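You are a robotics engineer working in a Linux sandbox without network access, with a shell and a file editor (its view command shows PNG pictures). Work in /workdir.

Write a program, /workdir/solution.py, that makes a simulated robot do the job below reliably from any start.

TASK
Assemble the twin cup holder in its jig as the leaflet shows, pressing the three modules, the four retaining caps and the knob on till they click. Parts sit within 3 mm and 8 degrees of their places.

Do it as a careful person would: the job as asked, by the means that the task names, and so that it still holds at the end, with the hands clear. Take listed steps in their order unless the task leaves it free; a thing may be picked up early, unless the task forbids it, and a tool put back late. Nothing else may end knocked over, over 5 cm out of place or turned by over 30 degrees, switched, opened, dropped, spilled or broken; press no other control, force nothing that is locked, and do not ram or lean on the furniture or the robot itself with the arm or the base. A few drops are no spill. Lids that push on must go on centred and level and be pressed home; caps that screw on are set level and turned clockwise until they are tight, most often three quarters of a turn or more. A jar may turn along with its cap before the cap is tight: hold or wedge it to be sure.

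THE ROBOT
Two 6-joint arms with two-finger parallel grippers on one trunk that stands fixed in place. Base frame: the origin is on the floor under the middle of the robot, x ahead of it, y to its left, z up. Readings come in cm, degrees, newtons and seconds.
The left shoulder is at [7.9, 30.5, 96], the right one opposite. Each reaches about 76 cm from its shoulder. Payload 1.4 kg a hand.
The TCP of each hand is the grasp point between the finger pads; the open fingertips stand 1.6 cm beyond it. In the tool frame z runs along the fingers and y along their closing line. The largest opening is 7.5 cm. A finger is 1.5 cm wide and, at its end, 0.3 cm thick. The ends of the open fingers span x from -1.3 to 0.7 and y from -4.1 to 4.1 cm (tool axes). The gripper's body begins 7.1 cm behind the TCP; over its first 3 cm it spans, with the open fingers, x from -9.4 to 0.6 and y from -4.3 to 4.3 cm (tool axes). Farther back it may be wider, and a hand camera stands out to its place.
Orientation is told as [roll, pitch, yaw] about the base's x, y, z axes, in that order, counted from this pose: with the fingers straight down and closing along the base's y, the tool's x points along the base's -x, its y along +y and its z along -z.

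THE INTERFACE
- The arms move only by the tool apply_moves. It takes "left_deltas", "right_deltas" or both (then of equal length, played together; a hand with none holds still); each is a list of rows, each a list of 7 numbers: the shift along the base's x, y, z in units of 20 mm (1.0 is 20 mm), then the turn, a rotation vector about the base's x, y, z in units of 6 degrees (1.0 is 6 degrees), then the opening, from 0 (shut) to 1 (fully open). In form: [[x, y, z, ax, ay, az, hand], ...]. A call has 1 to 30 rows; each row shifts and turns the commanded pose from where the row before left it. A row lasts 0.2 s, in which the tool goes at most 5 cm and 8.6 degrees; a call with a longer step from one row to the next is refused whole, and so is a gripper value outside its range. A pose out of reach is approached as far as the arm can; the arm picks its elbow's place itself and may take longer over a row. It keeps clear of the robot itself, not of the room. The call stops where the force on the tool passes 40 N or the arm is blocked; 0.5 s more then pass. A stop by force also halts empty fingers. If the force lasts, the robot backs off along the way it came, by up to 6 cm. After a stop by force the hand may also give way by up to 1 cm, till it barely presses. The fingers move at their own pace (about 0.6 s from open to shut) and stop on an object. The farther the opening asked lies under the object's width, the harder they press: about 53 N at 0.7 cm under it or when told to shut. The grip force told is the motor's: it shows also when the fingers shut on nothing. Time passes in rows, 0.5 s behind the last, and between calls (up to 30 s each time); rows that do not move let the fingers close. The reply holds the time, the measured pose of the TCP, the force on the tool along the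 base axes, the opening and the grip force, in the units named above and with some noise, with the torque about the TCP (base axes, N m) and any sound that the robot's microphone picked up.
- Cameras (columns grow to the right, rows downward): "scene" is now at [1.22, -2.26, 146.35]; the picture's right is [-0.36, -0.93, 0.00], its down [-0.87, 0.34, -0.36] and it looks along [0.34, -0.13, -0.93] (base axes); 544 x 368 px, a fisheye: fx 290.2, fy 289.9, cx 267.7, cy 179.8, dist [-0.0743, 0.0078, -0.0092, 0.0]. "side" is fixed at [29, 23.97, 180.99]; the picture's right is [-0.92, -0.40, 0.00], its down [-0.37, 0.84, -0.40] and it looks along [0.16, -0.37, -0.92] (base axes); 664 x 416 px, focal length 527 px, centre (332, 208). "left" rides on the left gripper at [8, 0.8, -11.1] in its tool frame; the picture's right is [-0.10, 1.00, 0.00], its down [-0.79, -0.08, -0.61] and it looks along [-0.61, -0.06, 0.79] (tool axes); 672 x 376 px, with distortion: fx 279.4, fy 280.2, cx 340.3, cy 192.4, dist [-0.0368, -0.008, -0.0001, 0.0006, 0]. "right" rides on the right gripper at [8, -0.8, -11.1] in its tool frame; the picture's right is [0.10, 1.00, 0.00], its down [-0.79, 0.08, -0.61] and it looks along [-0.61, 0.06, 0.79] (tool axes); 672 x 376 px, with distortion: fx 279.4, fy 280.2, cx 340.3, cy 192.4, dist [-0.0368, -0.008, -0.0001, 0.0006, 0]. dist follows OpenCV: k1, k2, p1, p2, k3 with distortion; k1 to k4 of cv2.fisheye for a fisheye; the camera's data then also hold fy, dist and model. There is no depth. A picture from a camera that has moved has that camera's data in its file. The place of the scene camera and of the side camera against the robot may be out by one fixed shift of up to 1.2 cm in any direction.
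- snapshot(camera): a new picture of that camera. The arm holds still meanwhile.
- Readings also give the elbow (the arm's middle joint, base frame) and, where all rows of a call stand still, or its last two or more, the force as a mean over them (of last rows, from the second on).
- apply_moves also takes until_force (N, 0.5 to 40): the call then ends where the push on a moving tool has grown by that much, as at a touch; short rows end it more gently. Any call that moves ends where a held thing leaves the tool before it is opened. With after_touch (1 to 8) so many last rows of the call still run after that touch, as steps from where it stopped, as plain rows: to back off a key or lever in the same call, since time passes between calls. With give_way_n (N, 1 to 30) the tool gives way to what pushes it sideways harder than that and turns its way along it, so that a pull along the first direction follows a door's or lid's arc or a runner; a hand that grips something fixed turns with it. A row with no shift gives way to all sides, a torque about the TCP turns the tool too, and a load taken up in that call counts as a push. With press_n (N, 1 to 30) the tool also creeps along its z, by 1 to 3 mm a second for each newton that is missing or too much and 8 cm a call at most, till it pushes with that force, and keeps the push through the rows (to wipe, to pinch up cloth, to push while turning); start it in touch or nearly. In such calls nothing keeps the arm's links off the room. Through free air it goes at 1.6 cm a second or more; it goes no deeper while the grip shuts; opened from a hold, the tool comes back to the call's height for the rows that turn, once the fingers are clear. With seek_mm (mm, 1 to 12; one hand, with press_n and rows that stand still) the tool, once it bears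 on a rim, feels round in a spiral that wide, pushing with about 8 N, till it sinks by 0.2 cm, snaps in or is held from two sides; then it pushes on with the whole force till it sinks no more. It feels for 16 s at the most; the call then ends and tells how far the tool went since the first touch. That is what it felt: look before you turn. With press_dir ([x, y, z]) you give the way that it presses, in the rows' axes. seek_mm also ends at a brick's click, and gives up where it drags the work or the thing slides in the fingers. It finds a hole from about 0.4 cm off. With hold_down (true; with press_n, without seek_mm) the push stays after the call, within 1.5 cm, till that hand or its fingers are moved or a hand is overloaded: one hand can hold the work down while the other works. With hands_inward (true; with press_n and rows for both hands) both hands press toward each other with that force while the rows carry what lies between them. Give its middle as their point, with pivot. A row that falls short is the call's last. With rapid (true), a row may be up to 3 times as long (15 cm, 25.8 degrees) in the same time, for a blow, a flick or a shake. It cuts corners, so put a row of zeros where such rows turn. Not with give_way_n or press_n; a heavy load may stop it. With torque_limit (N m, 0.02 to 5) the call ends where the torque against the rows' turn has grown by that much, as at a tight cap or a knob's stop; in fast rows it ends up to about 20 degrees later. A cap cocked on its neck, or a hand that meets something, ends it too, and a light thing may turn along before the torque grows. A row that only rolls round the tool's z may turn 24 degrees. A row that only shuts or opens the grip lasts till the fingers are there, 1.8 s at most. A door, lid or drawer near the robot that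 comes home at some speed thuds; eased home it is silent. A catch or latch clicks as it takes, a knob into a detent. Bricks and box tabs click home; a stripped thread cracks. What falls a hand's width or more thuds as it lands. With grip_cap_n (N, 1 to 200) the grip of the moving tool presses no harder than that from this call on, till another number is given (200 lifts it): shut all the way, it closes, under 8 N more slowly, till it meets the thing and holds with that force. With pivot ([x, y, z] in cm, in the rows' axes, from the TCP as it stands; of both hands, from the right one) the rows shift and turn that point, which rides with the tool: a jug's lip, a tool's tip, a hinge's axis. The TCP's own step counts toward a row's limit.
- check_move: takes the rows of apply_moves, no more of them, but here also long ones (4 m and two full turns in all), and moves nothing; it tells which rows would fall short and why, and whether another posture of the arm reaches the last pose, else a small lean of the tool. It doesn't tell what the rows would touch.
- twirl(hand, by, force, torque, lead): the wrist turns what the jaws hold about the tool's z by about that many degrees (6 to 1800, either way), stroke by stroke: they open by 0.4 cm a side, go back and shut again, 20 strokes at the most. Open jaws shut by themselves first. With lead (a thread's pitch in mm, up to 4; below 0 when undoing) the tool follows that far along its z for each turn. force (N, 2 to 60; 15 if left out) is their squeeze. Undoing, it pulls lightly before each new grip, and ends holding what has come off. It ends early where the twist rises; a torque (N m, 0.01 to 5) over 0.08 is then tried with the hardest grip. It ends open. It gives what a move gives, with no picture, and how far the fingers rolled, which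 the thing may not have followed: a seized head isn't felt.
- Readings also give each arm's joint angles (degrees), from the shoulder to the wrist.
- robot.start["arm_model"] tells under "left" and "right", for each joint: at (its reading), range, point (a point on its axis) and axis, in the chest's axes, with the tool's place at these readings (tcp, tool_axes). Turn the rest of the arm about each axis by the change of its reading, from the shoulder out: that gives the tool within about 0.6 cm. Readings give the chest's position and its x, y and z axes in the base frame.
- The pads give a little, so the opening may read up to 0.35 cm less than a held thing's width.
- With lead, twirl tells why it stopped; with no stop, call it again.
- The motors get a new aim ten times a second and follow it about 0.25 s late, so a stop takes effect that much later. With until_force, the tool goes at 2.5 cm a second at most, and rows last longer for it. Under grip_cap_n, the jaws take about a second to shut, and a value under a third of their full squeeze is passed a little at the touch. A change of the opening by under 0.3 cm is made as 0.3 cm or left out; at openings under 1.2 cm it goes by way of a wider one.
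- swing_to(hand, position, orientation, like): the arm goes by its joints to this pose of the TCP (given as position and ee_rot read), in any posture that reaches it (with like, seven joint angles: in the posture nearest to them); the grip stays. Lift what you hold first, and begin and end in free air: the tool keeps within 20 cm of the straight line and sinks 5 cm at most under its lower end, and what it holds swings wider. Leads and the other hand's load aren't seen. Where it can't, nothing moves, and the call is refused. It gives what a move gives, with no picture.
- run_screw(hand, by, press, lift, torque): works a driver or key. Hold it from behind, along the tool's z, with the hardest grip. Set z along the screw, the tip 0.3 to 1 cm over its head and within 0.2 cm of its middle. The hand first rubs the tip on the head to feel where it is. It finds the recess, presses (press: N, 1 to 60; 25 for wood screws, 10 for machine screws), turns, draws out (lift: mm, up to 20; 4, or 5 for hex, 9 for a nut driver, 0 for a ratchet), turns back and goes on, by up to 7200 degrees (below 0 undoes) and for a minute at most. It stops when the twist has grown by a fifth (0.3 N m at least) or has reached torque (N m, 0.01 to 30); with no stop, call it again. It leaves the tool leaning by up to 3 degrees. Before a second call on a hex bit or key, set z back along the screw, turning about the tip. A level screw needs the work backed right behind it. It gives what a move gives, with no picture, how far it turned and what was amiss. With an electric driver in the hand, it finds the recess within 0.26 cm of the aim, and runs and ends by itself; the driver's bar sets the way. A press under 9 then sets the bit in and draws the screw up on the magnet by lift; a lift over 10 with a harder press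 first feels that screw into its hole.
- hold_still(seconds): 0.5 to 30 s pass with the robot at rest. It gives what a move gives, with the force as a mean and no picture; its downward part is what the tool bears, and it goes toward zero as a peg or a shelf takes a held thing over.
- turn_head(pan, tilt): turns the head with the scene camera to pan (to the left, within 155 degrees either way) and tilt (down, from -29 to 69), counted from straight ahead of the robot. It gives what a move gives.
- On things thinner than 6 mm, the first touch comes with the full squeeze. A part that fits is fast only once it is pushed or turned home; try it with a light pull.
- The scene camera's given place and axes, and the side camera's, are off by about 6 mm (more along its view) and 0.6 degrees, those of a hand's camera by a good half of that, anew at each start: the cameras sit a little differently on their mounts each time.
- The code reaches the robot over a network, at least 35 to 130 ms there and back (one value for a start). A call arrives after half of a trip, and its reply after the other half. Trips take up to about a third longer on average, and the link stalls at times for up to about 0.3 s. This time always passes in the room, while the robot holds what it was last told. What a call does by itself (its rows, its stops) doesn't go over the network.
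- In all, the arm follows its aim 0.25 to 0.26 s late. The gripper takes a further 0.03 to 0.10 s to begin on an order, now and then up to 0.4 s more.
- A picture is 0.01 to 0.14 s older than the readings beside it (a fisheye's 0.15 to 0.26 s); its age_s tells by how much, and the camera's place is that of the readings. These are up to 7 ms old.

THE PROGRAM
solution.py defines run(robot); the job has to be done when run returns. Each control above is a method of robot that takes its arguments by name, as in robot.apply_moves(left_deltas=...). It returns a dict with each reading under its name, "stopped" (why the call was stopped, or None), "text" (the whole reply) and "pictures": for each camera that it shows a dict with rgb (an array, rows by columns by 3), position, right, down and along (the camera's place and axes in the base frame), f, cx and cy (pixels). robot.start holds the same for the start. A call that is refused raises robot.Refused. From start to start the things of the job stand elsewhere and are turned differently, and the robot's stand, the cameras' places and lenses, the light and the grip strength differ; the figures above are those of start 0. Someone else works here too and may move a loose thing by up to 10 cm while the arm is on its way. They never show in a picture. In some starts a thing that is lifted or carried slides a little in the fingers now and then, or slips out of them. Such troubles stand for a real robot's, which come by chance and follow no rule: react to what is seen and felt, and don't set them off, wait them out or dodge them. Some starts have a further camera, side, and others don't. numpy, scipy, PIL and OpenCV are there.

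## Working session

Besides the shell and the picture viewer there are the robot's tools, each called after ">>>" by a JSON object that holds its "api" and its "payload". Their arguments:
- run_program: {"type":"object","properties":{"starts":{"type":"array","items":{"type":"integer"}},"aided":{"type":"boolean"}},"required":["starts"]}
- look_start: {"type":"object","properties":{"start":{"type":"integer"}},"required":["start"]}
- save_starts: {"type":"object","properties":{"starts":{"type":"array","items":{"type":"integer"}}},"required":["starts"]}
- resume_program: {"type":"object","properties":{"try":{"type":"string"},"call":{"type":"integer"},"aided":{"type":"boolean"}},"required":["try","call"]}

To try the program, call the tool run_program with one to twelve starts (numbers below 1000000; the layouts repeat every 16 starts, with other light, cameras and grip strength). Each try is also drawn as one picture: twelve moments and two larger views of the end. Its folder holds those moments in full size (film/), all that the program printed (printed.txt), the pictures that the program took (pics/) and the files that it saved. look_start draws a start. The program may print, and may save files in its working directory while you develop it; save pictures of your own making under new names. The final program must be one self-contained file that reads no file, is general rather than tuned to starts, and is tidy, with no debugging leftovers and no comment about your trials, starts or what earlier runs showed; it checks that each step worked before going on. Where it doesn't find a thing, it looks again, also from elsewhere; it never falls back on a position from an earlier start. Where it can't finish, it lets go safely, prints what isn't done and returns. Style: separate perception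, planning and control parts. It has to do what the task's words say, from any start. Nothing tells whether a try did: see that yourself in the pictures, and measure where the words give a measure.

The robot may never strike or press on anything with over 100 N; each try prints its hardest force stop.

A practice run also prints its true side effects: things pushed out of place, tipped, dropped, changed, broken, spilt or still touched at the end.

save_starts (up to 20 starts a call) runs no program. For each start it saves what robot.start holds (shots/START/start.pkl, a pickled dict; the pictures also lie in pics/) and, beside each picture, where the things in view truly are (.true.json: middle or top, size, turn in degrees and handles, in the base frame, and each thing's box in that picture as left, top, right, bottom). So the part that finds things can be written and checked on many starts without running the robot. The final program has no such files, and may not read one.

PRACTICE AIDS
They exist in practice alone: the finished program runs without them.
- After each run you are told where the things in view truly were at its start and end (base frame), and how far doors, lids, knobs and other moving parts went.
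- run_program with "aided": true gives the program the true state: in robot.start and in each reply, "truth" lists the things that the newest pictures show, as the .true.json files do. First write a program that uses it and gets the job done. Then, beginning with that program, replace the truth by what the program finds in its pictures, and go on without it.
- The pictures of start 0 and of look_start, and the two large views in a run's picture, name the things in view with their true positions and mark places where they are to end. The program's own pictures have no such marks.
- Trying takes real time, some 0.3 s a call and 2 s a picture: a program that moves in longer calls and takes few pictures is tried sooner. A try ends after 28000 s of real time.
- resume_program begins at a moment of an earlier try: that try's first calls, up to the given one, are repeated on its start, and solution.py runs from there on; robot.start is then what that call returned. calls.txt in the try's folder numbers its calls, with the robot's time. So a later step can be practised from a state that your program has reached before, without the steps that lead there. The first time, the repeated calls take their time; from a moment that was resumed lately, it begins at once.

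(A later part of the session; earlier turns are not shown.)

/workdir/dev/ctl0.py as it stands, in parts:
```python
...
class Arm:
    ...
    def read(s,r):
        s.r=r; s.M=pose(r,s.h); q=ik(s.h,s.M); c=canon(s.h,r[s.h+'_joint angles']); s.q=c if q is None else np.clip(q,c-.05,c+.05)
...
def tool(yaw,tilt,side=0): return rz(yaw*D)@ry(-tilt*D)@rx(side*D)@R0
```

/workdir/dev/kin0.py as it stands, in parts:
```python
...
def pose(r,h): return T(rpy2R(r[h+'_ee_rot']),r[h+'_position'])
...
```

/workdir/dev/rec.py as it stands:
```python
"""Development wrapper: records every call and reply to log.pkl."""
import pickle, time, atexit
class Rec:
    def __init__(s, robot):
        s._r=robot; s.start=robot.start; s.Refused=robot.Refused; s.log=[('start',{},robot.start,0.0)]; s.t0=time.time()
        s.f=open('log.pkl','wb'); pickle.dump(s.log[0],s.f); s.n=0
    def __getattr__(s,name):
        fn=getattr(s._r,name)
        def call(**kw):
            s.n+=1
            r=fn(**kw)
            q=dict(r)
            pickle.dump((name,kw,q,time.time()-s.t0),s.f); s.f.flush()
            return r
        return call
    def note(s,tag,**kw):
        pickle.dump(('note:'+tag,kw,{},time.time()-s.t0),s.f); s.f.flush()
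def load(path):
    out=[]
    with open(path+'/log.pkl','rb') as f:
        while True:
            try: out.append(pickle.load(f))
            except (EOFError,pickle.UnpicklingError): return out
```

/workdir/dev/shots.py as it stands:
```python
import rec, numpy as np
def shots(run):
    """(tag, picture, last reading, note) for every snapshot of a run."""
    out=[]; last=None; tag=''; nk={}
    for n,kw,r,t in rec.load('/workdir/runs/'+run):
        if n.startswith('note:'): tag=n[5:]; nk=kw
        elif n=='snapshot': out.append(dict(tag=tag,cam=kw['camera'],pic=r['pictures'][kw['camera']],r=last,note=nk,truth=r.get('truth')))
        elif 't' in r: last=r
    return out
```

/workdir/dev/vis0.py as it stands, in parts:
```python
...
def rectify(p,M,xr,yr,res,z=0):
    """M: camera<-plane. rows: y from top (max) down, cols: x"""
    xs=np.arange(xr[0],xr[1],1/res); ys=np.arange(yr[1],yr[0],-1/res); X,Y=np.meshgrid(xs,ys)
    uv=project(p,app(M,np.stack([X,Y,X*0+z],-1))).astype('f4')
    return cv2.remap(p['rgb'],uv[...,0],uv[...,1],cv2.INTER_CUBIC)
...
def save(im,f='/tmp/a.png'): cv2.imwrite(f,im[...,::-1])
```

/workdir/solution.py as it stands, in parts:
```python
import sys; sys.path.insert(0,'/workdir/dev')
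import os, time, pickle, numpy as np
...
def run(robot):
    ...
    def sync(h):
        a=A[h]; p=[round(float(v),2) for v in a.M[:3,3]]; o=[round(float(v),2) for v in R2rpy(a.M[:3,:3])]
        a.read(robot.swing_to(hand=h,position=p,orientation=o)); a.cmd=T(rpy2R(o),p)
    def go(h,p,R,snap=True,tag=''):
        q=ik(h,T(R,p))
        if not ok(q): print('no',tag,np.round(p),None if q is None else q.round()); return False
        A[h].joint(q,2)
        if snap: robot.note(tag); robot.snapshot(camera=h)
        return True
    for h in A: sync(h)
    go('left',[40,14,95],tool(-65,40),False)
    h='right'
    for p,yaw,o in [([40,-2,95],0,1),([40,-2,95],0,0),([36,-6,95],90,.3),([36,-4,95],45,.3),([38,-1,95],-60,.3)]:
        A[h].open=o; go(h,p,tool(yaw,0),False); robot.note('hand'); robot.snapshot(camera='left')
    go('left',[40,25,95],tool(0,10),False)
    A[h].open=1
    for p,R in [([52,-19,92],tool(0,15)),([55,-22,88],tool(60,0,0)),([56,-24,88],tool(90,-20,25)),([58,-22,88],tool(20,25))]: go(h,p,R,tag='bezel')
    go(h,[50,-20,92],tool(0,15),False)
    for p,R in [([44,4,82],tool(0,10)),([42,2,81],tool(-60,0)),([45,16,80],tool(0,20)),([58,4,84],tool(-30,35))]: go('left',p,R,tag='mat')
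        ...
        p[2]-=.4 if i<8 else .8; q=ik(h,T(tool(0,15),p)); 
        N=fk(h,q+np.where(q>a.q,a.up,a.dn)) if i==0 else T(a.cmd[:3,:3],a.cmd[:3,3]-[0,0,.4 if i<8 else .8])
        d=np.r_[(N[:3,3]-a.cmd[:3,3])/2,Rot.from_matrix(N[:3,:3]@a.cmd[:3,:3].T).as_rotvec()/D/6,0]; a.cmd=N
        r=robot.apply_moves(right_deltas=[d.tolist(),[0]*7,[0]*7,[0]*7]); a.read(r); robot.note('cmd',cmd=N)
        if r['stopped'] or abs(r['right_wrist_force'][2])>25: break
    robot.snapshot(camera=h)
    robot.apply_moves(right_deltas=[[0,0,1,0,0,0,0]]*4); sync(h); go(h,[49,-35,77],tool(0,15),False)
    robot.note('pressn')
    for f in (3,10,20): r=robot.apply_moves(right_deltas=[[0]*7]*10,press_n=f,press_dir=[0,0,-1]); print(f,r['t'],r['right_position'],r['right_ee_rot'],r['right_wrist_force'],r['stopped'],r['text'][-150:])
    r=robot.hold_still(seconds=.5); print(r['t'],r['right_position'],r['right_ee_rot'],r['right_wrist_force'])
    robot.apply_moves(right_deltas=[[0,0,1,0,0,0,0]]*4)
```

View /tmp/a.png

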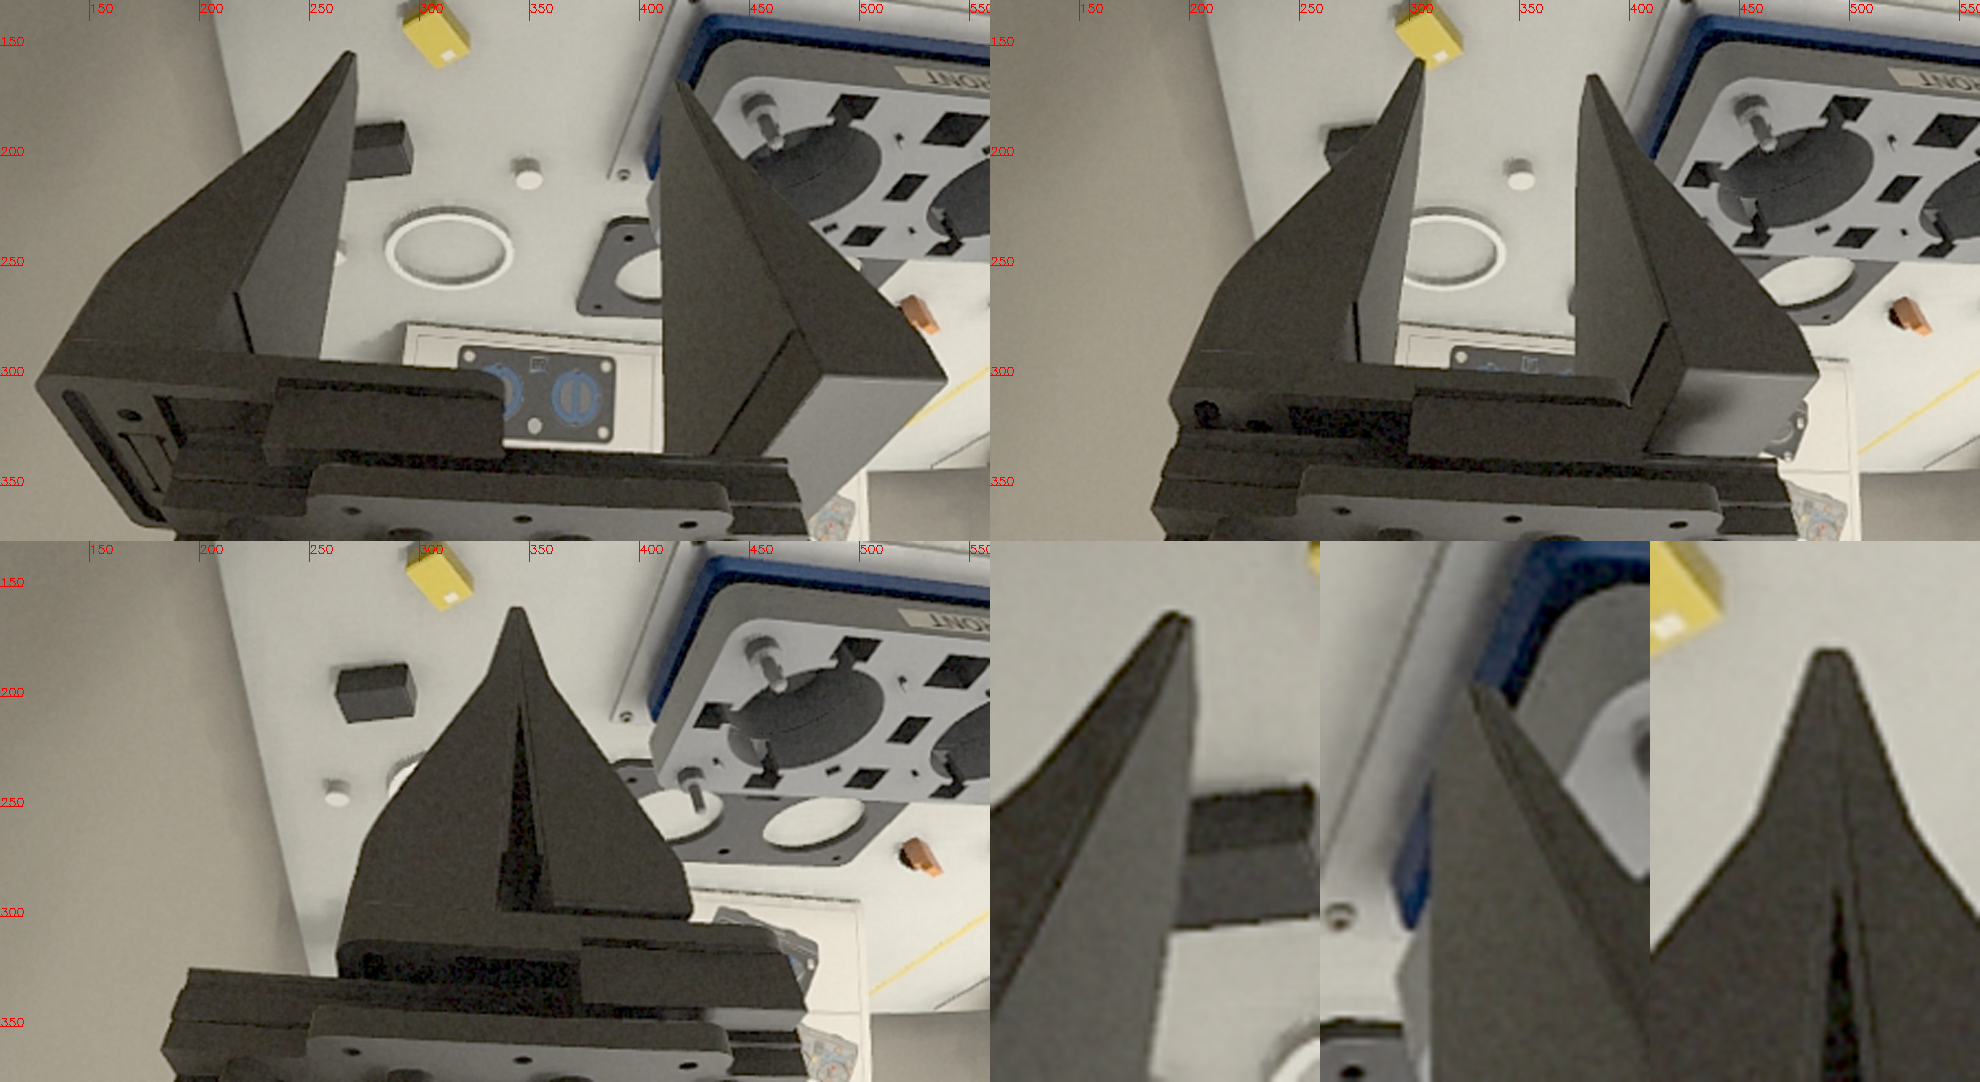

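```bash
cd /workdir; python3 - <<'E'
s=open('solution.py').read()
i=s.index("    go('left',[40,14,95]")
s=s[:i]+'''    A['left'].open=0.3; A['right'].open=0
    go('left',[40,22,90],tool(0,0),False); go('left',[40,20,80],tool(0,0),False)
    go('right',[36,-10,100],tool(70,40),False)
    for p,R in [([40,6,99],tool(85,40)),([36,4,96],tool(100,45)),([38,8,94],tool(110,50))]: go('right',p,R,tag='side')
    go('right',[38,3,98],tool(85,40),False)
    for y in (-90,90,45): go('left',[40,20,80],tool(y,0),False); robot.note('side'); robot.snapshot(camera='right')
'''
open('solution.py','w').write(s)
E
```

```text
(no output)
```

>>> {"api": "run_program", "payload": {"starts": [0], "aided": true}}

```text
start 0: the program ran to its end; ended at 39 s after 19 calls; force stops 0; side effects: none; picture: runs/007_start0/film.png
truly, at the start (base frame, cm): blue well mat middle [41.3, 3.1, 74.4], turned 157.0 degrees; white light ring middle [59.1, 2.6, 74.4], turned 18.0 degrees; blue well mat middle [44.0, 15.5, 74.4], turned 63.0 degrees; white light ring middle [65.6, -39.3, 74.4], turned 86.0 degrees; orange grip finger middle [38.9, -21.6, 75.4], turned 28.0 degrees; orange grip finger middle [69.2, 7.1, 75.4], turned 62.0 degrees; orange grip finger middle [51.4, 11.9, 75.4], turned -92.0 degrees; orange grip finger middle [70.3, -1.2, 75.4], turned 152.0 degrees; orange grip finger middle [50.3, 7.5, 75.4], turned -14.0 degrees; orange grip finger middle [62.9, 13.5, 75.4], turned 179.0 degrees; black trim bezel middle [67.0, -17.5, 74.4], turned -90.0 degrees; black charger module middle [55.8, -44.2, 75.0], turned 15.0 degrees; yellow lamp module middle [47.7, -41.3, 74.7], turned -141.0 degrees; green dimmer module middle [38.2, -29.1, 74.9], turned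 -49.0 degrees; silver dimmer knob middle [35.8, -34.9, 74.7], turned -1.0 degrees; white retaining cap middle [35.6, -39.1, 74.6], turned 57.0 degrees
truly, at the end (base frame, cm): blue well mat middle [41.3, 3.1, 74.4], turned 157.0 degrees; white light ring middle [59.1, 2.6, 74.4], turned 18.0 degrees; blue well mat middle [44.0, 15.5, 74.4], turned 63.0 degrees; white light ring middle [65.6, -39.3, 74.4], turned 86.0 degrees; orange grip finger middle [38.9, -21.6, 75.4], turned 28.0 degrees; orange grip finger middle [69.2, 7.1, 75.4], turned 62.0 degrees; orange grip finger middle [51.4, 11.9, 75.4], turned -92.0 degrees; orange grip finger middle [70.3, -1.2, 75.4], turned 152.0 degrees; orange grip finger middle [50.3, 7.5, 75.4], turned -14.0 degrees; orange grip finger middle [62.9, 13.5, 75.4], turned 179.0 degrees; black trim bezel middle [67.0, -17.5, 74.4], turned -90.0 degrees; black charger module middle [55.8, -44.2, 75.0], turned 15.0 degrees; yellow lamp module middle [47.7, -41.3, 74.7], turned -141.0 degrees; green dimmer module middle [38.2, -29.1, 74.9], turned -49.0 degrees; silver dimmer knob middle [35.8, -34.9, 74.7], turned -1.0 degrees; white retaining cap middle [35.6, -39.1, 74.6], turned 57.0 degrees
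```

```bash
cd /workdir; python3 - <<'E'
import sys; sys.path.insert(0,'dev')
from shots import *; from vis0 import *
S=shots('007_start0')
ims=[gam(s['pic']['rgb'][::-1,::-1],.5) for s in S]
while len(ims)<6: ims.append(ims[0]*0)
save(np.vstack([np.hstack(ims[:3]),np.hstack(ims[3:6])]))
E
```

```text
(no output)
```

View /tmp/a.png

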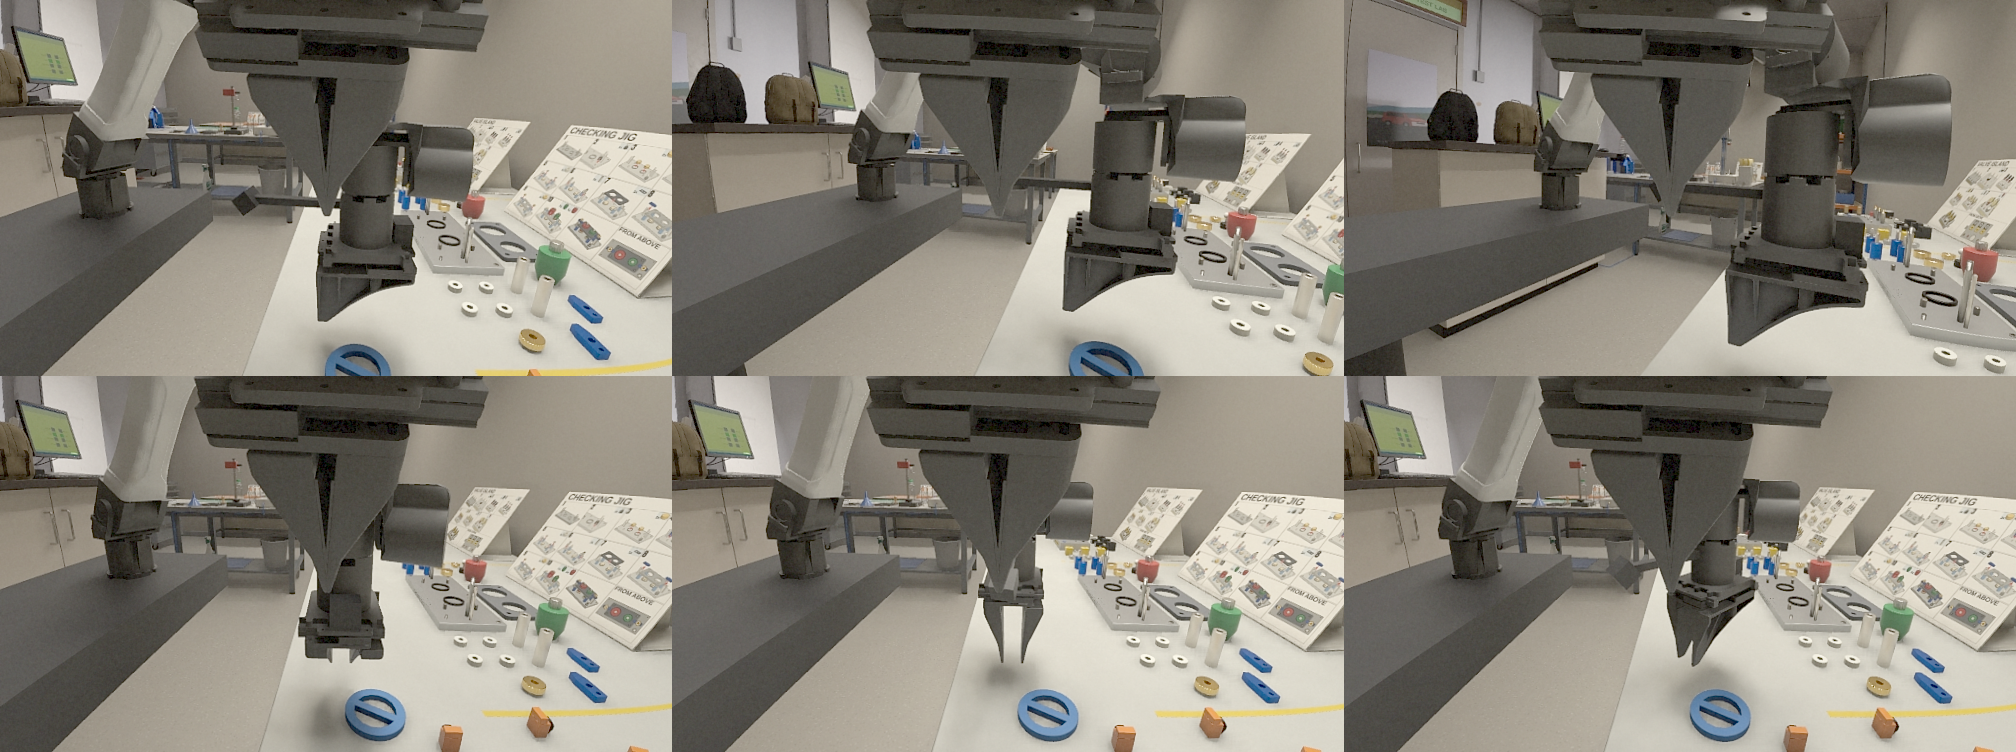

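```bash
cd /workdir; python3 - <<'E'
import sys; sys.path.insert(0,'dev')
from shots import *; from vis0 import *; from ctl0 import CAM
S=shots('007_start0'); ims=[]
off=np.array([0,-.8,.7,5.2,.97,2.68])
def grid(im,xr,yr,res):
    for x in range(int(xr[0]),int(xr[1])+1):
        u=int((x-xr[0])*res); cv2.line(im,(u,0),(u,12),(255,0,0)); cv2.putText(im,str(x),(u-6,24),0,.35,(255,0,0))
    for y in range(int(yr[0]),int(yr[1])+1):
        v=int((yr[1]-y)*res); cv2.line(im,(0,v),(12,v),(255,0,0)); cv2.putText(im,str(y),(14,v+3),0,.35,(255,0,0))
    return im
for i,y0,xr,yr,res in ((0,0,(-11,15),(-4,22),36),(2,-1.2,(-4,11),(-4,11),62.4)):
    s=S[i]; C=fk('right',ik('right',pose(s['r'],'right'))+off)@CAM['right']
    P=pose(s['r'],'left')@T(np.array([[-1,0,0],[0,0,-1],[0,-1,0.]]),[0,y0,0])
    ims.append(grid(gam(rectify(s['pic'],inv(C)@P,xr,yr,res),.5),xr,yr,res)[:936])
save(np.hstack(ims))
E
```

```text
(no output)
```

View /tmp/a.png

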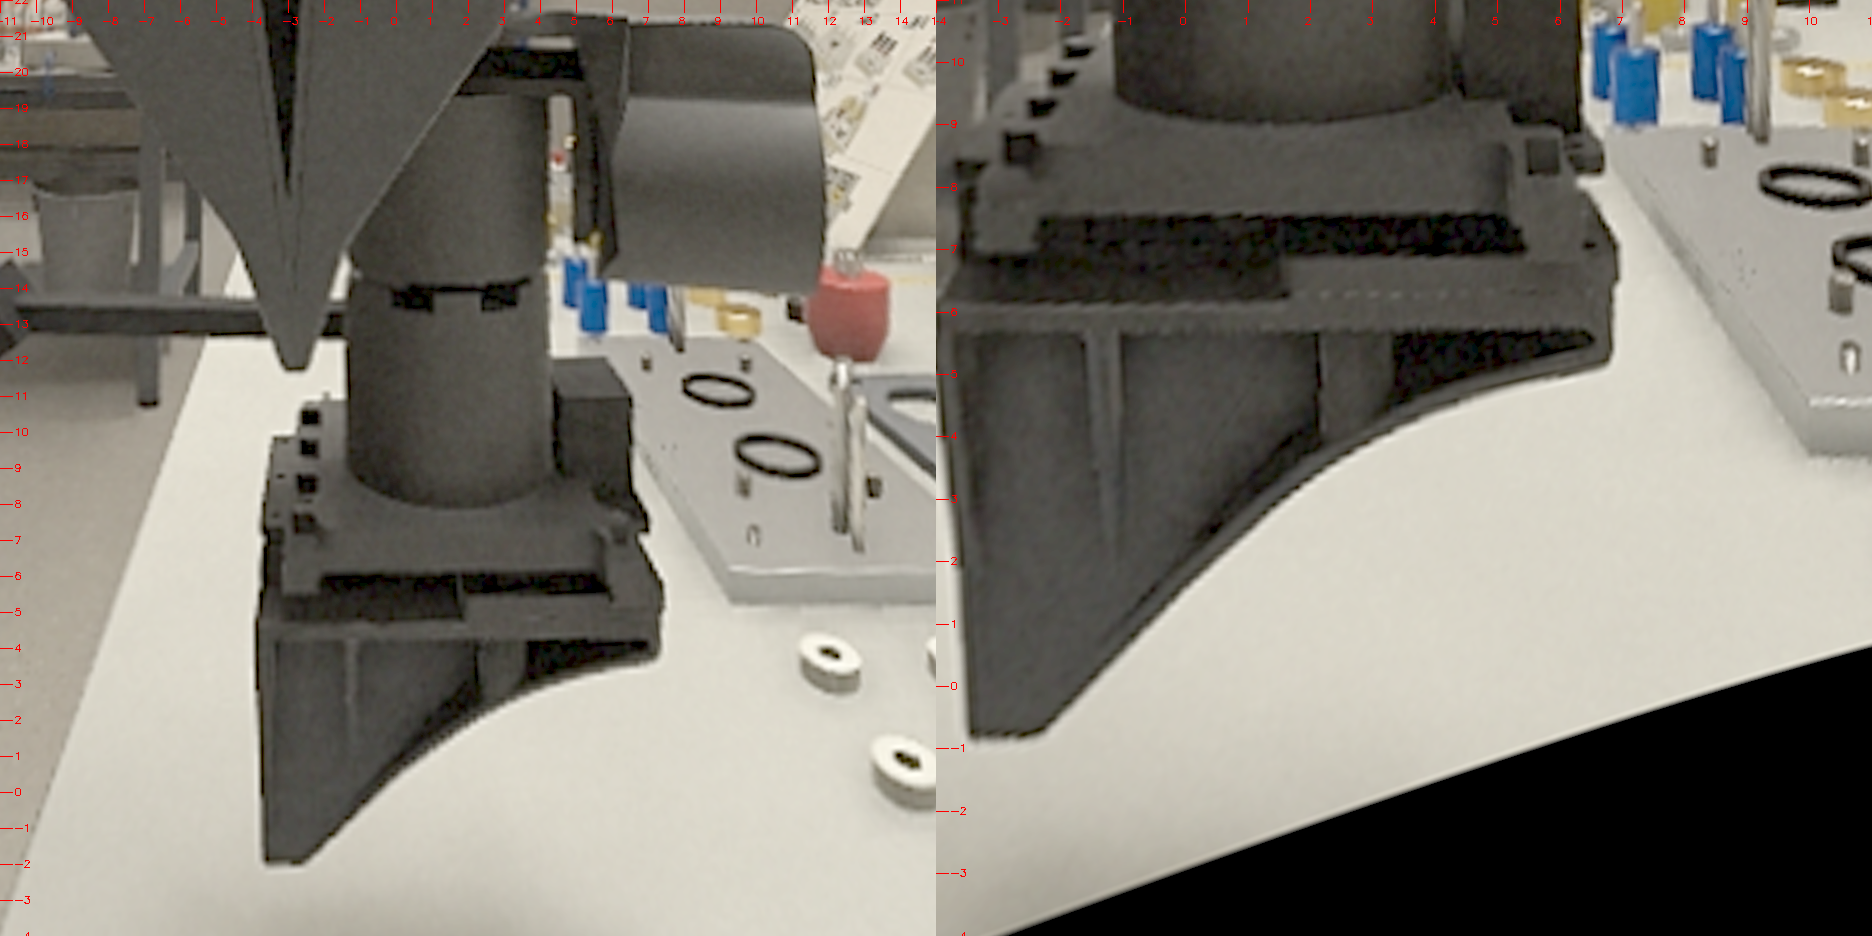

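```bash
cd /workdir
cat > dev/src/10_geometry.py <<'E'
"""Assembles the twin cup holder in its jig, in the order of the leaflet.

The file has five parts: geometry and models, perception, planning, control, and the job itself.
Lengths are in cm and angles in degrees unless a name says otherwise; poses are 4 x 4 matrices.
"""
import itertools
from dataclasses import dataclass, field

import cv2
import numpy as np
from scipy.spatial.transform import Rotation

# ======================================================================================
# Geometry
# ======================================================================================

DEG = np.pi / 180
X_AXIS, Y_AXIS, Z_AXIS = np.eye(3)
TABLE_Z = 74.0
norm = np.linalg.norm


def pose(rotation=None, position=(0, 0, 0)):
    """Pose (or stack of poses) from rotation and position."""
    rotation = np.eye(3) if rotation is None else np.asarray(rotation)
    position = np.asarray(position, float)
    out = np.zeros(np.broadcast_shapes(rotation.shape[:-2], position.shape[:-1]) + (4, 4))
    out[..., :3, :3], out[..., :3, 3], out[..., 3, 3] = rotation, position, 1
    return out


def shift(x=0.0, y=0.0, z=0.0):
    return pose(None, (x, y, z))


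def inverse(m):
    back = np.swapaxes(m[..., :3, :3], -1, -2)
    return pose(back, -(back @ m[..., :3, 3:])[..., 0])


def carry(m, points):
    """Points moved by a pose, or by each pose of a stack."""
    points = np.asarray(points, float)
    if points.ndim == 1:
        return m[..., :3, :3] @ points + m[..., :3, 3]
    offset = m[:3, 3] if m.ndim == 2 else m[..., None, :3, 3]
    return points @ np.swapaxes(m[..., :3, :3], -1, -2) + offset


def rot(axis, angle):
    """Rotation (or stack of rotations) about the coordinate axis with that index."""
    angle = np.asarray(angle, float) * DEG
    i, j = (axis + 1) % 3, (axis + 2) % 3
    out = np.zeros(angle.shape + (3, 3))
    out[..., axis, axis] = 1
    out[..., i, i] = out[..., j, j] = np.cos(angle)
    out[..., j, i] = np.sin(angle)
    out[..., i, j] = -out[..., j, i]
    return out


def turn(vector):
    return Rotation.from_rotvec(np.asarray(vector, float) * DEG).as_matrix()


def turn_of(rotation):
    return Rotation.from_matrix(rotation).as_rotvec() / DEG


def nudge(m, step):
    """Pose shifted by step[:3] and turned about its origin by step[3:], in the outer axes."""
    return pose(turn(step[3:]) @ m[:3, :3], m[:3, 3] + step[:3])


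def gap(a, b):
    """The step that nudges pose b onto pose a."""
    return np.r_[a[:3, 3] - b[:3, 3], turn_of(a[:3, :3] @ b[:3, :3].T)]


def lifted(m, height):
    return shift(z=height) @ m


def unit(v):
    v = np.asarray(v, float)
    return v / np.maximum(norm(v, axis=-1, keepdims=True), 1e-12)


def heading(m):
    return np.arctan2(m[1, 0], m[0, 0]) / DEG


E
cat > dev/src/20_shapes.py <<'E'
# ======================================================================================
# Models: shapes
# ======================================================================================

def rectangle(x0, x1, y0, y1):
    return np.array([(x0, y0), (x1, y0), (x1, y1), (x0, y1)], float)


def arc(radius, start, end, centre=(0, 0), step=7.5):
    angles = np.linspace(start, end, int(np.ceil(abs(end - start) / step)) + 1) * DEG
    return np.c_[np.cos(angles), np.sin(angles)] * radius + centre


def circle(radius, centre=(0, 0), step=7.5):
    return arc(radius, 0, 360, centre, step)[:-1]


def rounded(half_x, half_y, radius):
    corners = [(1, 1), (-1, 1), (-1, -1), (1, -1)]
    return np.vstack([arc(radius, 90 * k, 90 * k + 90, (u * (half_x - radius), v * (half_y - radius)), 15)
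                      for k, (u, v) in enumerate(corners)])


class Prism:
    """An outline with holes (all counter-clockwise), drawn out along z from low to high."""

    def __init__(self, outline, low, high, colour, holes=(), frame=None, spacing=0.2, rims="both"):
        self.loops = [np.asarray(outline, float)] + [np.asarray(h, float)[::-1] for h in holes]
        self.low, self.high, self.colour = low, high, colour
        self.frame = np.eye(4) if frame is None else frame
        self.spacing, self.rims = spacing, rims
        self.corner = self.loops[0].min(0) - 1.0
        size = self.loops[0].max(0) + 1.0 - self.corner
        self.cell = max(size.max() / 700, 0.015)
        solid = np.zeros((size[::-1] / self.cell).astype(int) + 1, np.uint8)
        cv2.fillPoly(solid, [np.int32((loop - self.corner) / self.cell * 16) for loop in self.loops], 1, shift=4)
        outside, inside = (cv2.distanceTransform(m, cv2.DIST_L2, 5) for m in (1 - solid, solid))
        self.field = (outside - inside + solid) * self.cell

    def distance(self, points):
        """Signed distance of points (in the shape's frame) from the prism."""
        local = (points - self.frame[:3, 3]) @ self.frame[:3, :3]
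        cells = (local[..., :2] - self.corner) / self.cell
        inner = np.clip(cells, 0, np.array(self.field.shape[::-1]) - 1)
        index = (inner + 0.5).astype(int)
        flat = self.field[index[..., 1], index[..., 0]] + norm(cells - inner, axis=-1) * self.cell
        return np.maximum(flat, np.maximum(self.low - local[..., 2], local[..., 2] - self.high))

    def edges(self):
        """Rows of point, tangent, the normals of the two faces that meet there, and 1 if the edge is round."""
        rows = []
        levels = {"both": ((self.high, 1), (self.low, -1)), "top": ((self.high, 1),)}[self.rims]
        count = max(2, int((self.high - self.low) / self.spacing))
        heights = self.low + (np.arange(count) + 0.5) / count * (self.high - self.low)
        for loop in self.loops:
            sides = np.roll(loop, -1, 0) - loop
            lengths = norm(sides, axis=1)
            normals = np.c_[sides[:, 1], -sides[:, 0], 0 * lengths] / lengths[:, None]
            ends = np.cumsum(lengths)
            places = np.arange(self.spacing / 2, ends[-1], self.spacing)
            for place, k in zip(places, np.searchsorted(ends, places)):
                along = sides[k] / lengths[k]
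                point = loop[k] + along * (place - ends[k] + lengths[k])
                rows += [[*point, z, *along, 0, *normals[k], 0, 0, up, 0] for z, up in levels]
            for k, point in enumerate(loop if self.rims == "both" else ()):
                smooth = normals[k] @ normals[k - 1] > 0.9
                rows += [[*point, z, 0, 0, 1, *normals[k], *normals[k - 1], smooth] for z in heights]
        rows = np.array(rows, float)
        rows[:, :12] = (rows[:, :12].reshape(-1, 4, 3) @ self.frame[:3, :3].T).reshape(-1, 12)
        rows[:, :3] += self.frame[:3, 3]
        return rows

    def vertices(self):
        return carry(self.frame, np.vstack([np.c_[self.loops[0], np.full(len(self.loops[0]), z)]
                                            for z in (self.low, self.high)]))


class Shape:
    """A rigid body made of prisms, with the edges that a camera can see of it."""

    def __init__(self, *prisms):
        self.prisms = prisms
        self.vertices = np.vstack([p.vertices() for p in prisms])
        self.centre = (self.vertices.min(0) + self.vertices.max(0)) / 2
        self.radius = norm(self.vertices - self.centre, axis=1).max()
        rows = np.vstack([p.edges() for p in prisms])
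        # Edges that lie within the body or in a flat part of its skin don't show.
        first, second = rows[:, 6:9], rows[:, 9:12]
        probes = [rows[:, :3] + 0.05 * v for v in (first + second, first - second, second - first)]
        buried = np.array([self.distance(p) < 0 for p in probes])
        rows = rows[~buried[0] & (buried[1] == buried[2]) | (rows[:, 12] > 0) & ~buried[0]]
        self.points, self.tangents = rows[:, :3], rows[:, 3:6]
        self.normals, self.round = rows[:, 6:12].reshape(-1, 2, 3), rows[:, 12] > 0

    def distance(self, points):
        return np.min([p.distance(points) for p in self.prisms], axis=0)

    def hides(self, points, eye):
        """Which of the points the body hides from the eye (all in the shape's frame)."""
        rays = unit(eye - points)
        middle = ((self.centre - points) * rays).sum(1)
        chord = self.radius ** 2 - (norm(self.centre - points, axis=1) ** 2 - middle ** 2)
        near = np.flatnonzero((chord > 0) & (middle > -self.radius))
        hidden = np.zeros(len(points), bool)
        travelled = np.maximum(middle[near] - np.sqrt(chord[near]), 0.08)
        end = middle[near] + np.sqrt(chord[near])
        for _ in range(40):
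            if not len(near):
                break
            free = self.distance(points[near] + rays[near] * travelled[:, None])
            hidden[near] = free < -0.02
            travelled = travelled + np.maximum(free, 0.06)
            going = ~hidden[near] & (travelled < end)
            near, travelled, end = near[going], travelled[going], end[going]
        return hidden

    def seen_edges(self, eye):
        """Indices of the edge points that show from the eye."""
        facing = (self.normals @ np.ones(3) * 0 + (self.normals * unit(eye - self.points)[:, None]).sum(2)) > 0
        index = np.flatnonzero(np.where(self.round, facing[:, 0] != facing[:, 1], facing.any(1)))
        return index[~self.hides(self.points[index], eye)]


E
sed -i 's/(self.normals @ np.ones(3) \* 0 + (self.normals \* unit(eye - self.points)\[:, None\]).sum(2)) > 0/(self.normals * unit(eye - self.points)[:, None]).sum(2) > 0/' dev/src/20_shapes.py
cat > dev/src/25_robot.py <<'E'
# ======================================================================================
# Models: the robot
# ======================================================================================
# Joints are counted alike for both arms: azimuth, shoulder, elbow, wrist pitch, wrist side, roll.

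HANDS = ("left", "right")
SIDE = {"left": 1, "right": -1}
BASE = {hand: np.array([6.0, 30.0 * side, 96.0]) for hand, side in SIDE.items()}
SHOULDER_OUT, UPPER_ARM, FOREARM, WRIST, HAND, TCP_OUT = 2.0, 26.4, 25.22, 7.4, 16.64, 4.39
ELBOW_STRAIGHT = 13.79
JOINT_LOW = np.array([-148, -88, ELBOW_STRAIGHT, -88, -88, -118.0])
JOINT_HIGH = np.array([148, 118, 175, 88, 88, 118.0])
STIFFNESS = np.array([80, 80, 80, 10, 10, 10.0]) * DEG      # N m per degree
FINGERS_DOWN = np.diag([-1.0, 1.0, -1.0])
MAX_OPENING = 7.5
TIP = np.array([0.08, 0.0, 1.6])                            # middle of the fingertips, in the tool frame


def links(hand, q):
    """Shoulder, elbow, pitch joint and wrist centre, the frame of the wrist link, and the tool's pose."""
    azimuth, shoulder, elbow, pitch, side, roll = np.moveaxis(np.asarray(q, float), -1, 0)
    plane = rot(2, azimuth)
    p1 = BASE[hand] + plane[..., 0] * SHOULDER_OUT
    p2 = p1 + (plane @ rot(1, shoulder))[..., 2] * UPPER_ARM
    p3 = p2 + (plane @ rot(1, shoulder + elbow - ELBOW_STRAIGHT))[..., 2] * FOREARM
    wrist = plane @ rot(1, shoulder + elbow + pitch - 180)
    p4 = p3 - wrist[..., 2] * WRIST
    palm = wrist @ rot(0, side) @ rot(2, roll)
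    return (p1, p2, p3, p4), wrist, pose(palm @ FINGERS_DOWN, p4 + palm @ np.array([-TCP_OUT, 0, -HAND]))


def forward(hand, q):
    return links(hand, q)[2]


def backward(hand, tool):
    """Joint angles for a tool pose or a stack of them; NaN where it is out of reach."""
    palm = tool[..., :3, :3] @ FINGERS_DOWN
    centre = tool[..., :3, 3] - palm @ np.array([-TCP_OUT, 0, -HAND]) - BASE[hand]
    azimuth = np.arctan2(centre[..., 1], centre[..., 0]) / DEG
    rest = rot(2, -azimuth) @ palm
    side = np.arcsin(np.clip(-rest[..., 1, 2], -1, 1))
    lean = np.arctan2(rest[..., 0, 2], rest[..., 2, 2])
    roll = np.arctan2(rest[..., 1, 0], rest[..., 1, 1])
    out = np.hypot(centre[..., 0], centre[..., 1]) - SHOULDER_OUT + WRIST * np.sin(lean)
    up = centre[..., 2] + WRIST * np.cos(lean)
    with np.errstate(invalid="ignore"):
        bend = np.arccos((out ** 2 + up ** 2 - UPPER_ARM ** 2 - FOREARM ** 2) / (2 * UPPER_ARM * FOREARM))
    shoulder = np.arctan2(out, up) - np.arctan2(FOREARM * np.sin(bend), UPPER_ARM + FOREARM * np.cos(bend))
    elbow = bend + ELBOW_STRAIGHT * DEG
    return np.stack([azimuth * DEG, shoulder, elbow, lean + np.pi - shoulder - elbow, side, roll], -1) / DEG


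def joint_axes(hand, q):
    """A point on each joint's axis and its direction, the wrist link's frame, and the tool's pose."""
    (p1, p2, p3, p4), wrist, tool = links(hand, q)
    across = wrist[..., 1]
    axes = np.stack([Z_AXIS + 0 * across, across, across, across, wrist[..., 0], -tool[..., :3, 2]], -2)
    return np.stack([BASE[hand] + 0 * p1, p1, p2, p3, p4, p4], -2), axes, wrist, tool


def torques_for(hand, q, force, point):
    """Joint torques (N m) with which the arm puts that force on a point."""
    points, axes, _, _ = joint_axes(hand, q)
    return (np.cross(point - points, force) * axes).sum(-1) / 100


def weight_torques(hand, q):
    """Rough torques (N m) of the arm's own weight about its joints."""
    points, axes, wrist, tool = joint_axes(hand, q)
    p1, p2, p3, p4 = (points[..., k, :] for k in range(1, 5))
    masses = ((1.47, (p1 + p2) / 2), (0.98, (p2 + p3) / 2), (0.47, p3 - 5.5 * wrist[..., 2]), (0.4, p4),
              (0.6, carry(tool, [-3.4, 0, -8.6])))
    total = np.zeros(np.shape(q))
    for last, (mass, centre) in enumerate(masses, 2):
        moment = np.cross(centre[..., None, :] - points, -9.81 * mass * Z_AXIS)
        total[..., :last] += (moment * axes).sum(-1)[..., :last] / 100
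    return total


def camera_mount(hand):
    """Nominal pose of the hand's camera in the tool frame."""
    angles = [90 + 7.08 * SIDE[hand], -37.56, 4.32 * SIDE[hand]]
    return pose(Rotation.from_euler("zyx", angles, degrees=True).as_matrix(), (8.0, 0.8 * SIDE[hand], -11.1))


def attitude(yaw, lean=0.0, sideways=0.0):
    """Tool axes with the fingers down, turned by yaw and leaning away from the hand's camera."""
    return rot(2, yaw) @ rot(1, -np.asarray(lean, float)) @ rot(0, sideways) @ FINGERS_DOWN


E
cat > dev/src/40_edges.py <<'E'
# ======================================================================================
# Perception: pictures and edge fitting
# ======================================================================================

class Picture:
    """One camera picture with its lens model and the camera's pose in the base frame."""

    def __init__(self, data, where=None):
        self.rgb = np.ascontiguousarray(data["rgb"])
        self.size = np.array(self.rgb.shape[1::-1])
        self.focal = np.array([data["f"], data.get("fy", data["f"])])
        self.middle = np.array([data["cx"], data["cy"]])
        self.lens, self.dist = data.get("model"), data.get("dist")
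        told = pose(np.array([data["right"], data["down"], data["along"]]).T, data["position"])
        self.pose = told if where is None else where
        self.tone = np.log(self.rgb.astype(np.float32) + 25)
        self.covered = np.zeros(self.rgb.shape[:2], np.uint8)

    def _distort(self, flat):
        x, y = flat[..., 0], flat[..., 1]
        r2 = x * x + y * y
        if self.lens == "fisheye":
            r = np.sqrt(r2) + 1e-9
            t = np.arctan(r)
            return flat * (t * (1 + sum(k * t ** (2 * i + 2) for i, k in enumerate(self.dist))) / r)[..., None]
        if self.lens == "radial":
            k1, k2, p1, p2, k3 = self.dist
            q = np.minimum(r2, 3.5)
            scale = 1 + q * (k1 + q * (k2 + q * k3))
            return np.stack([x * scale + 2 * p1 * x * y + p2 * (r2 + 2 * x * x),
                             y * scale + p1 * (r2 + 2 * y * y) + 2 * p2 * x * y], -1)
        return flat

    def project(self, points):
        local = (points - self.pose[:3, 3]) @ self.pose[:3, :3]
        return self._distort(local[..., :2] / np.maximum(local[..., 2:], 1e-2)) * self.focal + self.middle

    def rays(self, pixels):
        """Directions in the base frame along which the pixels look."""
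        wanted = (np.asarray(pixels, float) - self.middle) / self.focal
        flat = wanted.copy()
        for _ in range(30):
            flat += wanted - self._distort(flat)
        return unit(np.concatenate([flat, np.ones_like(flat[..., :1])], -1) @ self.pose[:3, :3].T)

    def at_height(self, pixels, height):
        rays, eye = self.rays(pixels), self.pose[:3, 3]
        return eye + rays * (height - eye[2]) / np.minimum(rays[..., 2:], -1e-3)

    def shows(self, pixels, border=3):
        """Which pixels lie in the picture and off the robot's own hand."""
        inside = ((pixels > border) & (pixels < self.size - 1 - border)).all(-1)
        index = np.clip(pixels + 0.5, 0, self.size - 1).astype(int)
        return inside & (self.covered[index[..., 1], index[..., 0]] == 0)

    def sample(self, image, pixels, method=cv2.INTER_LINEAR):
        grid = pixels.astype(np.float32).reshape(len(pixels), -1, 2)
        values = cv2.remap(image, grid[..., 0], grid[..., 1], method, borderMode=cv2.BORDER_REPLICATE)
        return values.reshape(pixels.shape[:-1] + image.shape[2:])

    def normals(self, points, tangents):
        """Pixels of edge points, and the unit normals of the edges in the picture."""
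        pixels = self.project(points)
        along = unit(self.project(points + 0.01 * tangents) - pixels)
        return pixels, along[..., ::-1] * (1, -1)

    def edge_strength(self, pixels, normals, reach):
        """Offsets along the normals, and how fast tone and colour change there."""
        offsets = np.arange(-reach - 1, reach + 1.01, 0.5)
        line = pixels[:, None] + offsets[:, None] * normals[:, None]
        along = (normals[:, ::-1] * (1, -1))[:, None]
        profile = sum(self.sample(self.tone, line + k * along, cv2.INTER_CUBIC) for k in (-1, 0, 1)) / 3
        slope = (profile[:, 4:] - profile[:, :-4]) / 2
        grey = slope.mean(2)
        return offsets[2:-2], np.sqrt(grey ** 2 + 2 * ((slope - grey[..., None]) ** 2).mean(2))

    def find_edges(self, pixels, normals, reach):
        """For each point the offset of the likeliest edge along its normal, and that edge's strength."""
        offsets, strength = self.edge_strength(pixels, normals, reach)
        peaks = np.zeros_like(strength)
        inner = strength[:, 1:-1]
        peaks[:, 1:-1] = inner * ((inner > strength[:, :-2]) & (inner >= strength[:, 2:]))
        best = (np.sqrt(peaks) * np.exp(-(offsets / reach) ** 2)).argmax(1).clip(1, len(offsets) - 2)
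        row = np.arange(len(pixels))
        before, peak, after = (strength[row, best + k] for k in (-1, 0, 1))
        fine = 0.25 * (before - after) / np.minimum(before - 2 * peak + after, -1e-9)
        return offsets[best] + np.clip(fine, -0.5, 0.5), peaks[row, best]


@dataclass
class Fit:
    pose: np.ndarray
    support: float = 0.0        # share of the edges in view that the picture bears out
    count: int = 0              # edge points in view
    information: np.ndarray = None


EDGE_FLOOR = 0.018


def edges_in_view(picture, shape, where, others=()):
    """Indices of the shape's edge points that neither it nor the other (shape, pose) pairs hide."""
    eye = picture.pose[:3, 3]
    index = shape.seen_edges(carry(inverse(where), eye))
    index = index[picture.shows(picture.project(carry(where, shape.points[index])))]
    for other, there in others:
        into = inverse(there)
        index = index[~other.hides(carry(into @ where, shape.points[index]), carry(into, eye))]
    return index


def spread(shifts, turns, axes=None):
    """Information matrix of a pose known to these deviations, along the given axes."""
    root = np.diag(1 / np.r_[np.broadcast_to(shifts, 3), np.broadcast_to(turns, 3)])
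    if axes is not None:
        root = root @ np.kron(np.eye(2), axes.T)
    return root.T @ root


def fit_edges(picture, shape, start, prior, others=(), reaches=(6, 4, 3, 2, 2), expected=None):
    """Pose at which the shape's edges best match the picture; prior holds it to the expected pose."""
    expected = start if expected is None else expected
    now, index = start, ()
    for count, reach in enumerate(reaches):
        if count in (0, 2):
            index = edges_in_view(picture, shape, now, others)
        if len(index) < 8:
            return Fit(start)
        points = carry(now, shape.points[index])
        pixels, normals = picture.normals(points, shape.tangents[index] @ now[:3, :3].T)
        offsets, strength = picture.find_edges(pixels, normals, reach)
        by_point = np.stack([((picture.project(points + 0.01 * axis) - pixels) * normals).sum(1) / 0.01
                             for axis in np.eye(3)], 1)
        slopes = np.c_[by_point, np.cross(points - now[:3, 3], by_point) * DEG]
        trust = np.clip(strength / EDGE_FLOOR - 0.6, 0, 2) / 2 / (0.5 + 0.1 * reach) ** 2
        step, strayed = np.zeros(6), gap(now, expected)
        for width in (1.0, 0.5, 0.3, 0.2, 0.2):
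            weights = trust / (1 + ((offsets - slopes @ step) / (width * reach)) ** 2)
            information = slopes.T @ (slopes * weights[:, None])
            step = np.linalg.solve(information + prior, slopes.T @ (weights * offsets) - prior @ strayed)
        now = nudge(now, step)
    borne_out = (np.abs(offsets - slopes @ step) < 0.7) & (strength > EDGE_FLOOR)
    return Fit(now, borne_out.mean(), len(index), information)


E
cat > dev/build.py <<'E'
import sys,glob
src=''.join(open(f).read() for f in sorted(glob.glob('/workdir/dev/src/*.py')))
open('/workdir/dev/lib.py','w').write(src)
if len(sys.argv)>1:
    extra='' if sys.argv[1]=='final' else '\n'+open(f'/workdir/dev/{sys.argv[1]}.py').read()
    open('/workdir/solution.py','w').write(src.rstrip('\n')+'\n'+extra)
E
cat > dev/dv.py <<'E'
"""Development helpers."""
import sys; sys.path.insert(0,'/workdir/dev')
from lib import *
from shots import shots
import rec, pickle, time
np.set_printoptions(precision=2,suppress=True,linewidth=170)
def gam(im,g=0.6): return (255*(im/255.)**g).astype('u1')
def save(im,f='/tmp/a.png'): cv2.imwrite(f,np.ascontiguousarray(im[...,::-1]))
def told(r,h): return pose(Rotation.from_euler('xyz',r[h+'_ee_rot'],degrees=True).as_matrix()@FINGERS_DOWN,r[h+'_position'])
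def tiles(ims,cols):
    ims=list(ims)
    while len(ims)%cols: ims.append(ims[0]*0)
    return np.vstack([np.hstack(ims[i:i+cols]) for i in range(0,len(ims),cols)])
def crop(pic,centre,half,size=300,marks=(),text='',g=.7):
    """zoomed crop round a 3-D point; marks: list of (points3d, colour)"""
    c=pic.project(np.array(centre,float)); w=half*280/norm(centre-pic.pose[:3,3]); k=size/(2*w)
    M=np.array([[k,0,size/2-k*c[0]],[0,k,size/2-k*c[1]]]); im=cv2.warpAffine(gam(pic.rgb,g),M,(size,size),flags=cv2.INTER_CUBIC)
    for P,col in marks:
        if len(P):
            for u in pic.project(P)@M[:,:2].T+M[:,2]:
                if np.abs(u).max()<5000: cv2.circle(im,(int(u[0]*8),int(u[1]*8)),8,col,-1,cv2.LINE_AA,3)
    for i,t in enumerate(text.split('\n')): cv2.putText(im,t,(3,12+13*i),0,.42,(255,255,0),1,cv2.LINE_AA)
    return im
def marks(pic,shape,where,col=(255,0,255),others=()): return (carry(where,shape.points[edges_in_view(pic,shape,where,others)]),col)
E
python3 dev/build.py; cat > /tmp/t.py <<'E'
from dv import *
S=shots('005_start0'); off=np.array([-.2,-.8,.7,5.2,.97,2.68])
SIDEWAYS=pose(np.array([[1,0,0],[0,0,-1],[0,1,0.]]))
def finger(p):
    return Shape(Prism([(-.65,0),(p['b'],0),(p['b'],p['h']),(p['t'],p['h']),(p['t'],2.9),(-.65,2.9)],-.9,.9,'orange',frame=SIDEWAYS),
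      Prism([(p['b'],p['z0']),(p['x1'],p['z1']),(1.65,p['z2']),(1.65,p['z3']),(p['x1'],p['z4']),(p['b'],p['z5'])],-p['w'],p['w'],'black',frame=SIDEWAYS))
P=dict(b=.65,h=2.1,t=.25,z0=.1,x1=1.25,z1=.2,z2=.7,z3=1.3,z4=1.8,z5=1.9,w=.35)
sh=finger(P); ims=[]
for s in S:
    if s['tag']!='finger': continue
    pic=Picture(s['pic'],forward('right',backward('right',told(s['r'],'right'))+off)@camera_mount('right'))
    best=None
    for dx,dy in itertools.product((-.4,0,.4),repeat=2):
        W=pose(rot(2,28+180),[38.9+dx,-21.6+dy,74])@shift(-.5)
        t=time.time(); f=fit_edges(pic,sh,W,spread([.5,.5,.3],[1,1,5]))
        if best is None or f.support>best.support: best=f
    f=best; print(f.support,f.count,f.pose[:3,3],turn_of(f.pose[:3,:3]),time.time()-t)
    c=carry(f.pose,sh.centre); ims+=[crop(pic,c,2.2,450),crop(pic,c,2.2,450,[marks(pic,sh,f.pose)])]
save(tiles(ims,4))
E
cd dev; cp /tmp/t.py t.py; python3 t.py
```

```text
0.4852941176470588 136 [ 39.25 -21.17  73.91] [   0.52    0.73 -153.98] 0.0061779022216796875
0.27906976744186046 129 [ 39.2  -21.38  74.47] [  -0.41    0.1  -158.86] 0.0059473514556884766
0.3925925925925926 135 [ 38.7  -21.98  74.01] [  -0.23    0.07 -150.66] 0.006739139556884766
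0.26666666666666666 105 [ 39.96 -20.99  74.07] [  -0.3    -0.05 -147.04] 0.0074880123138427734
```

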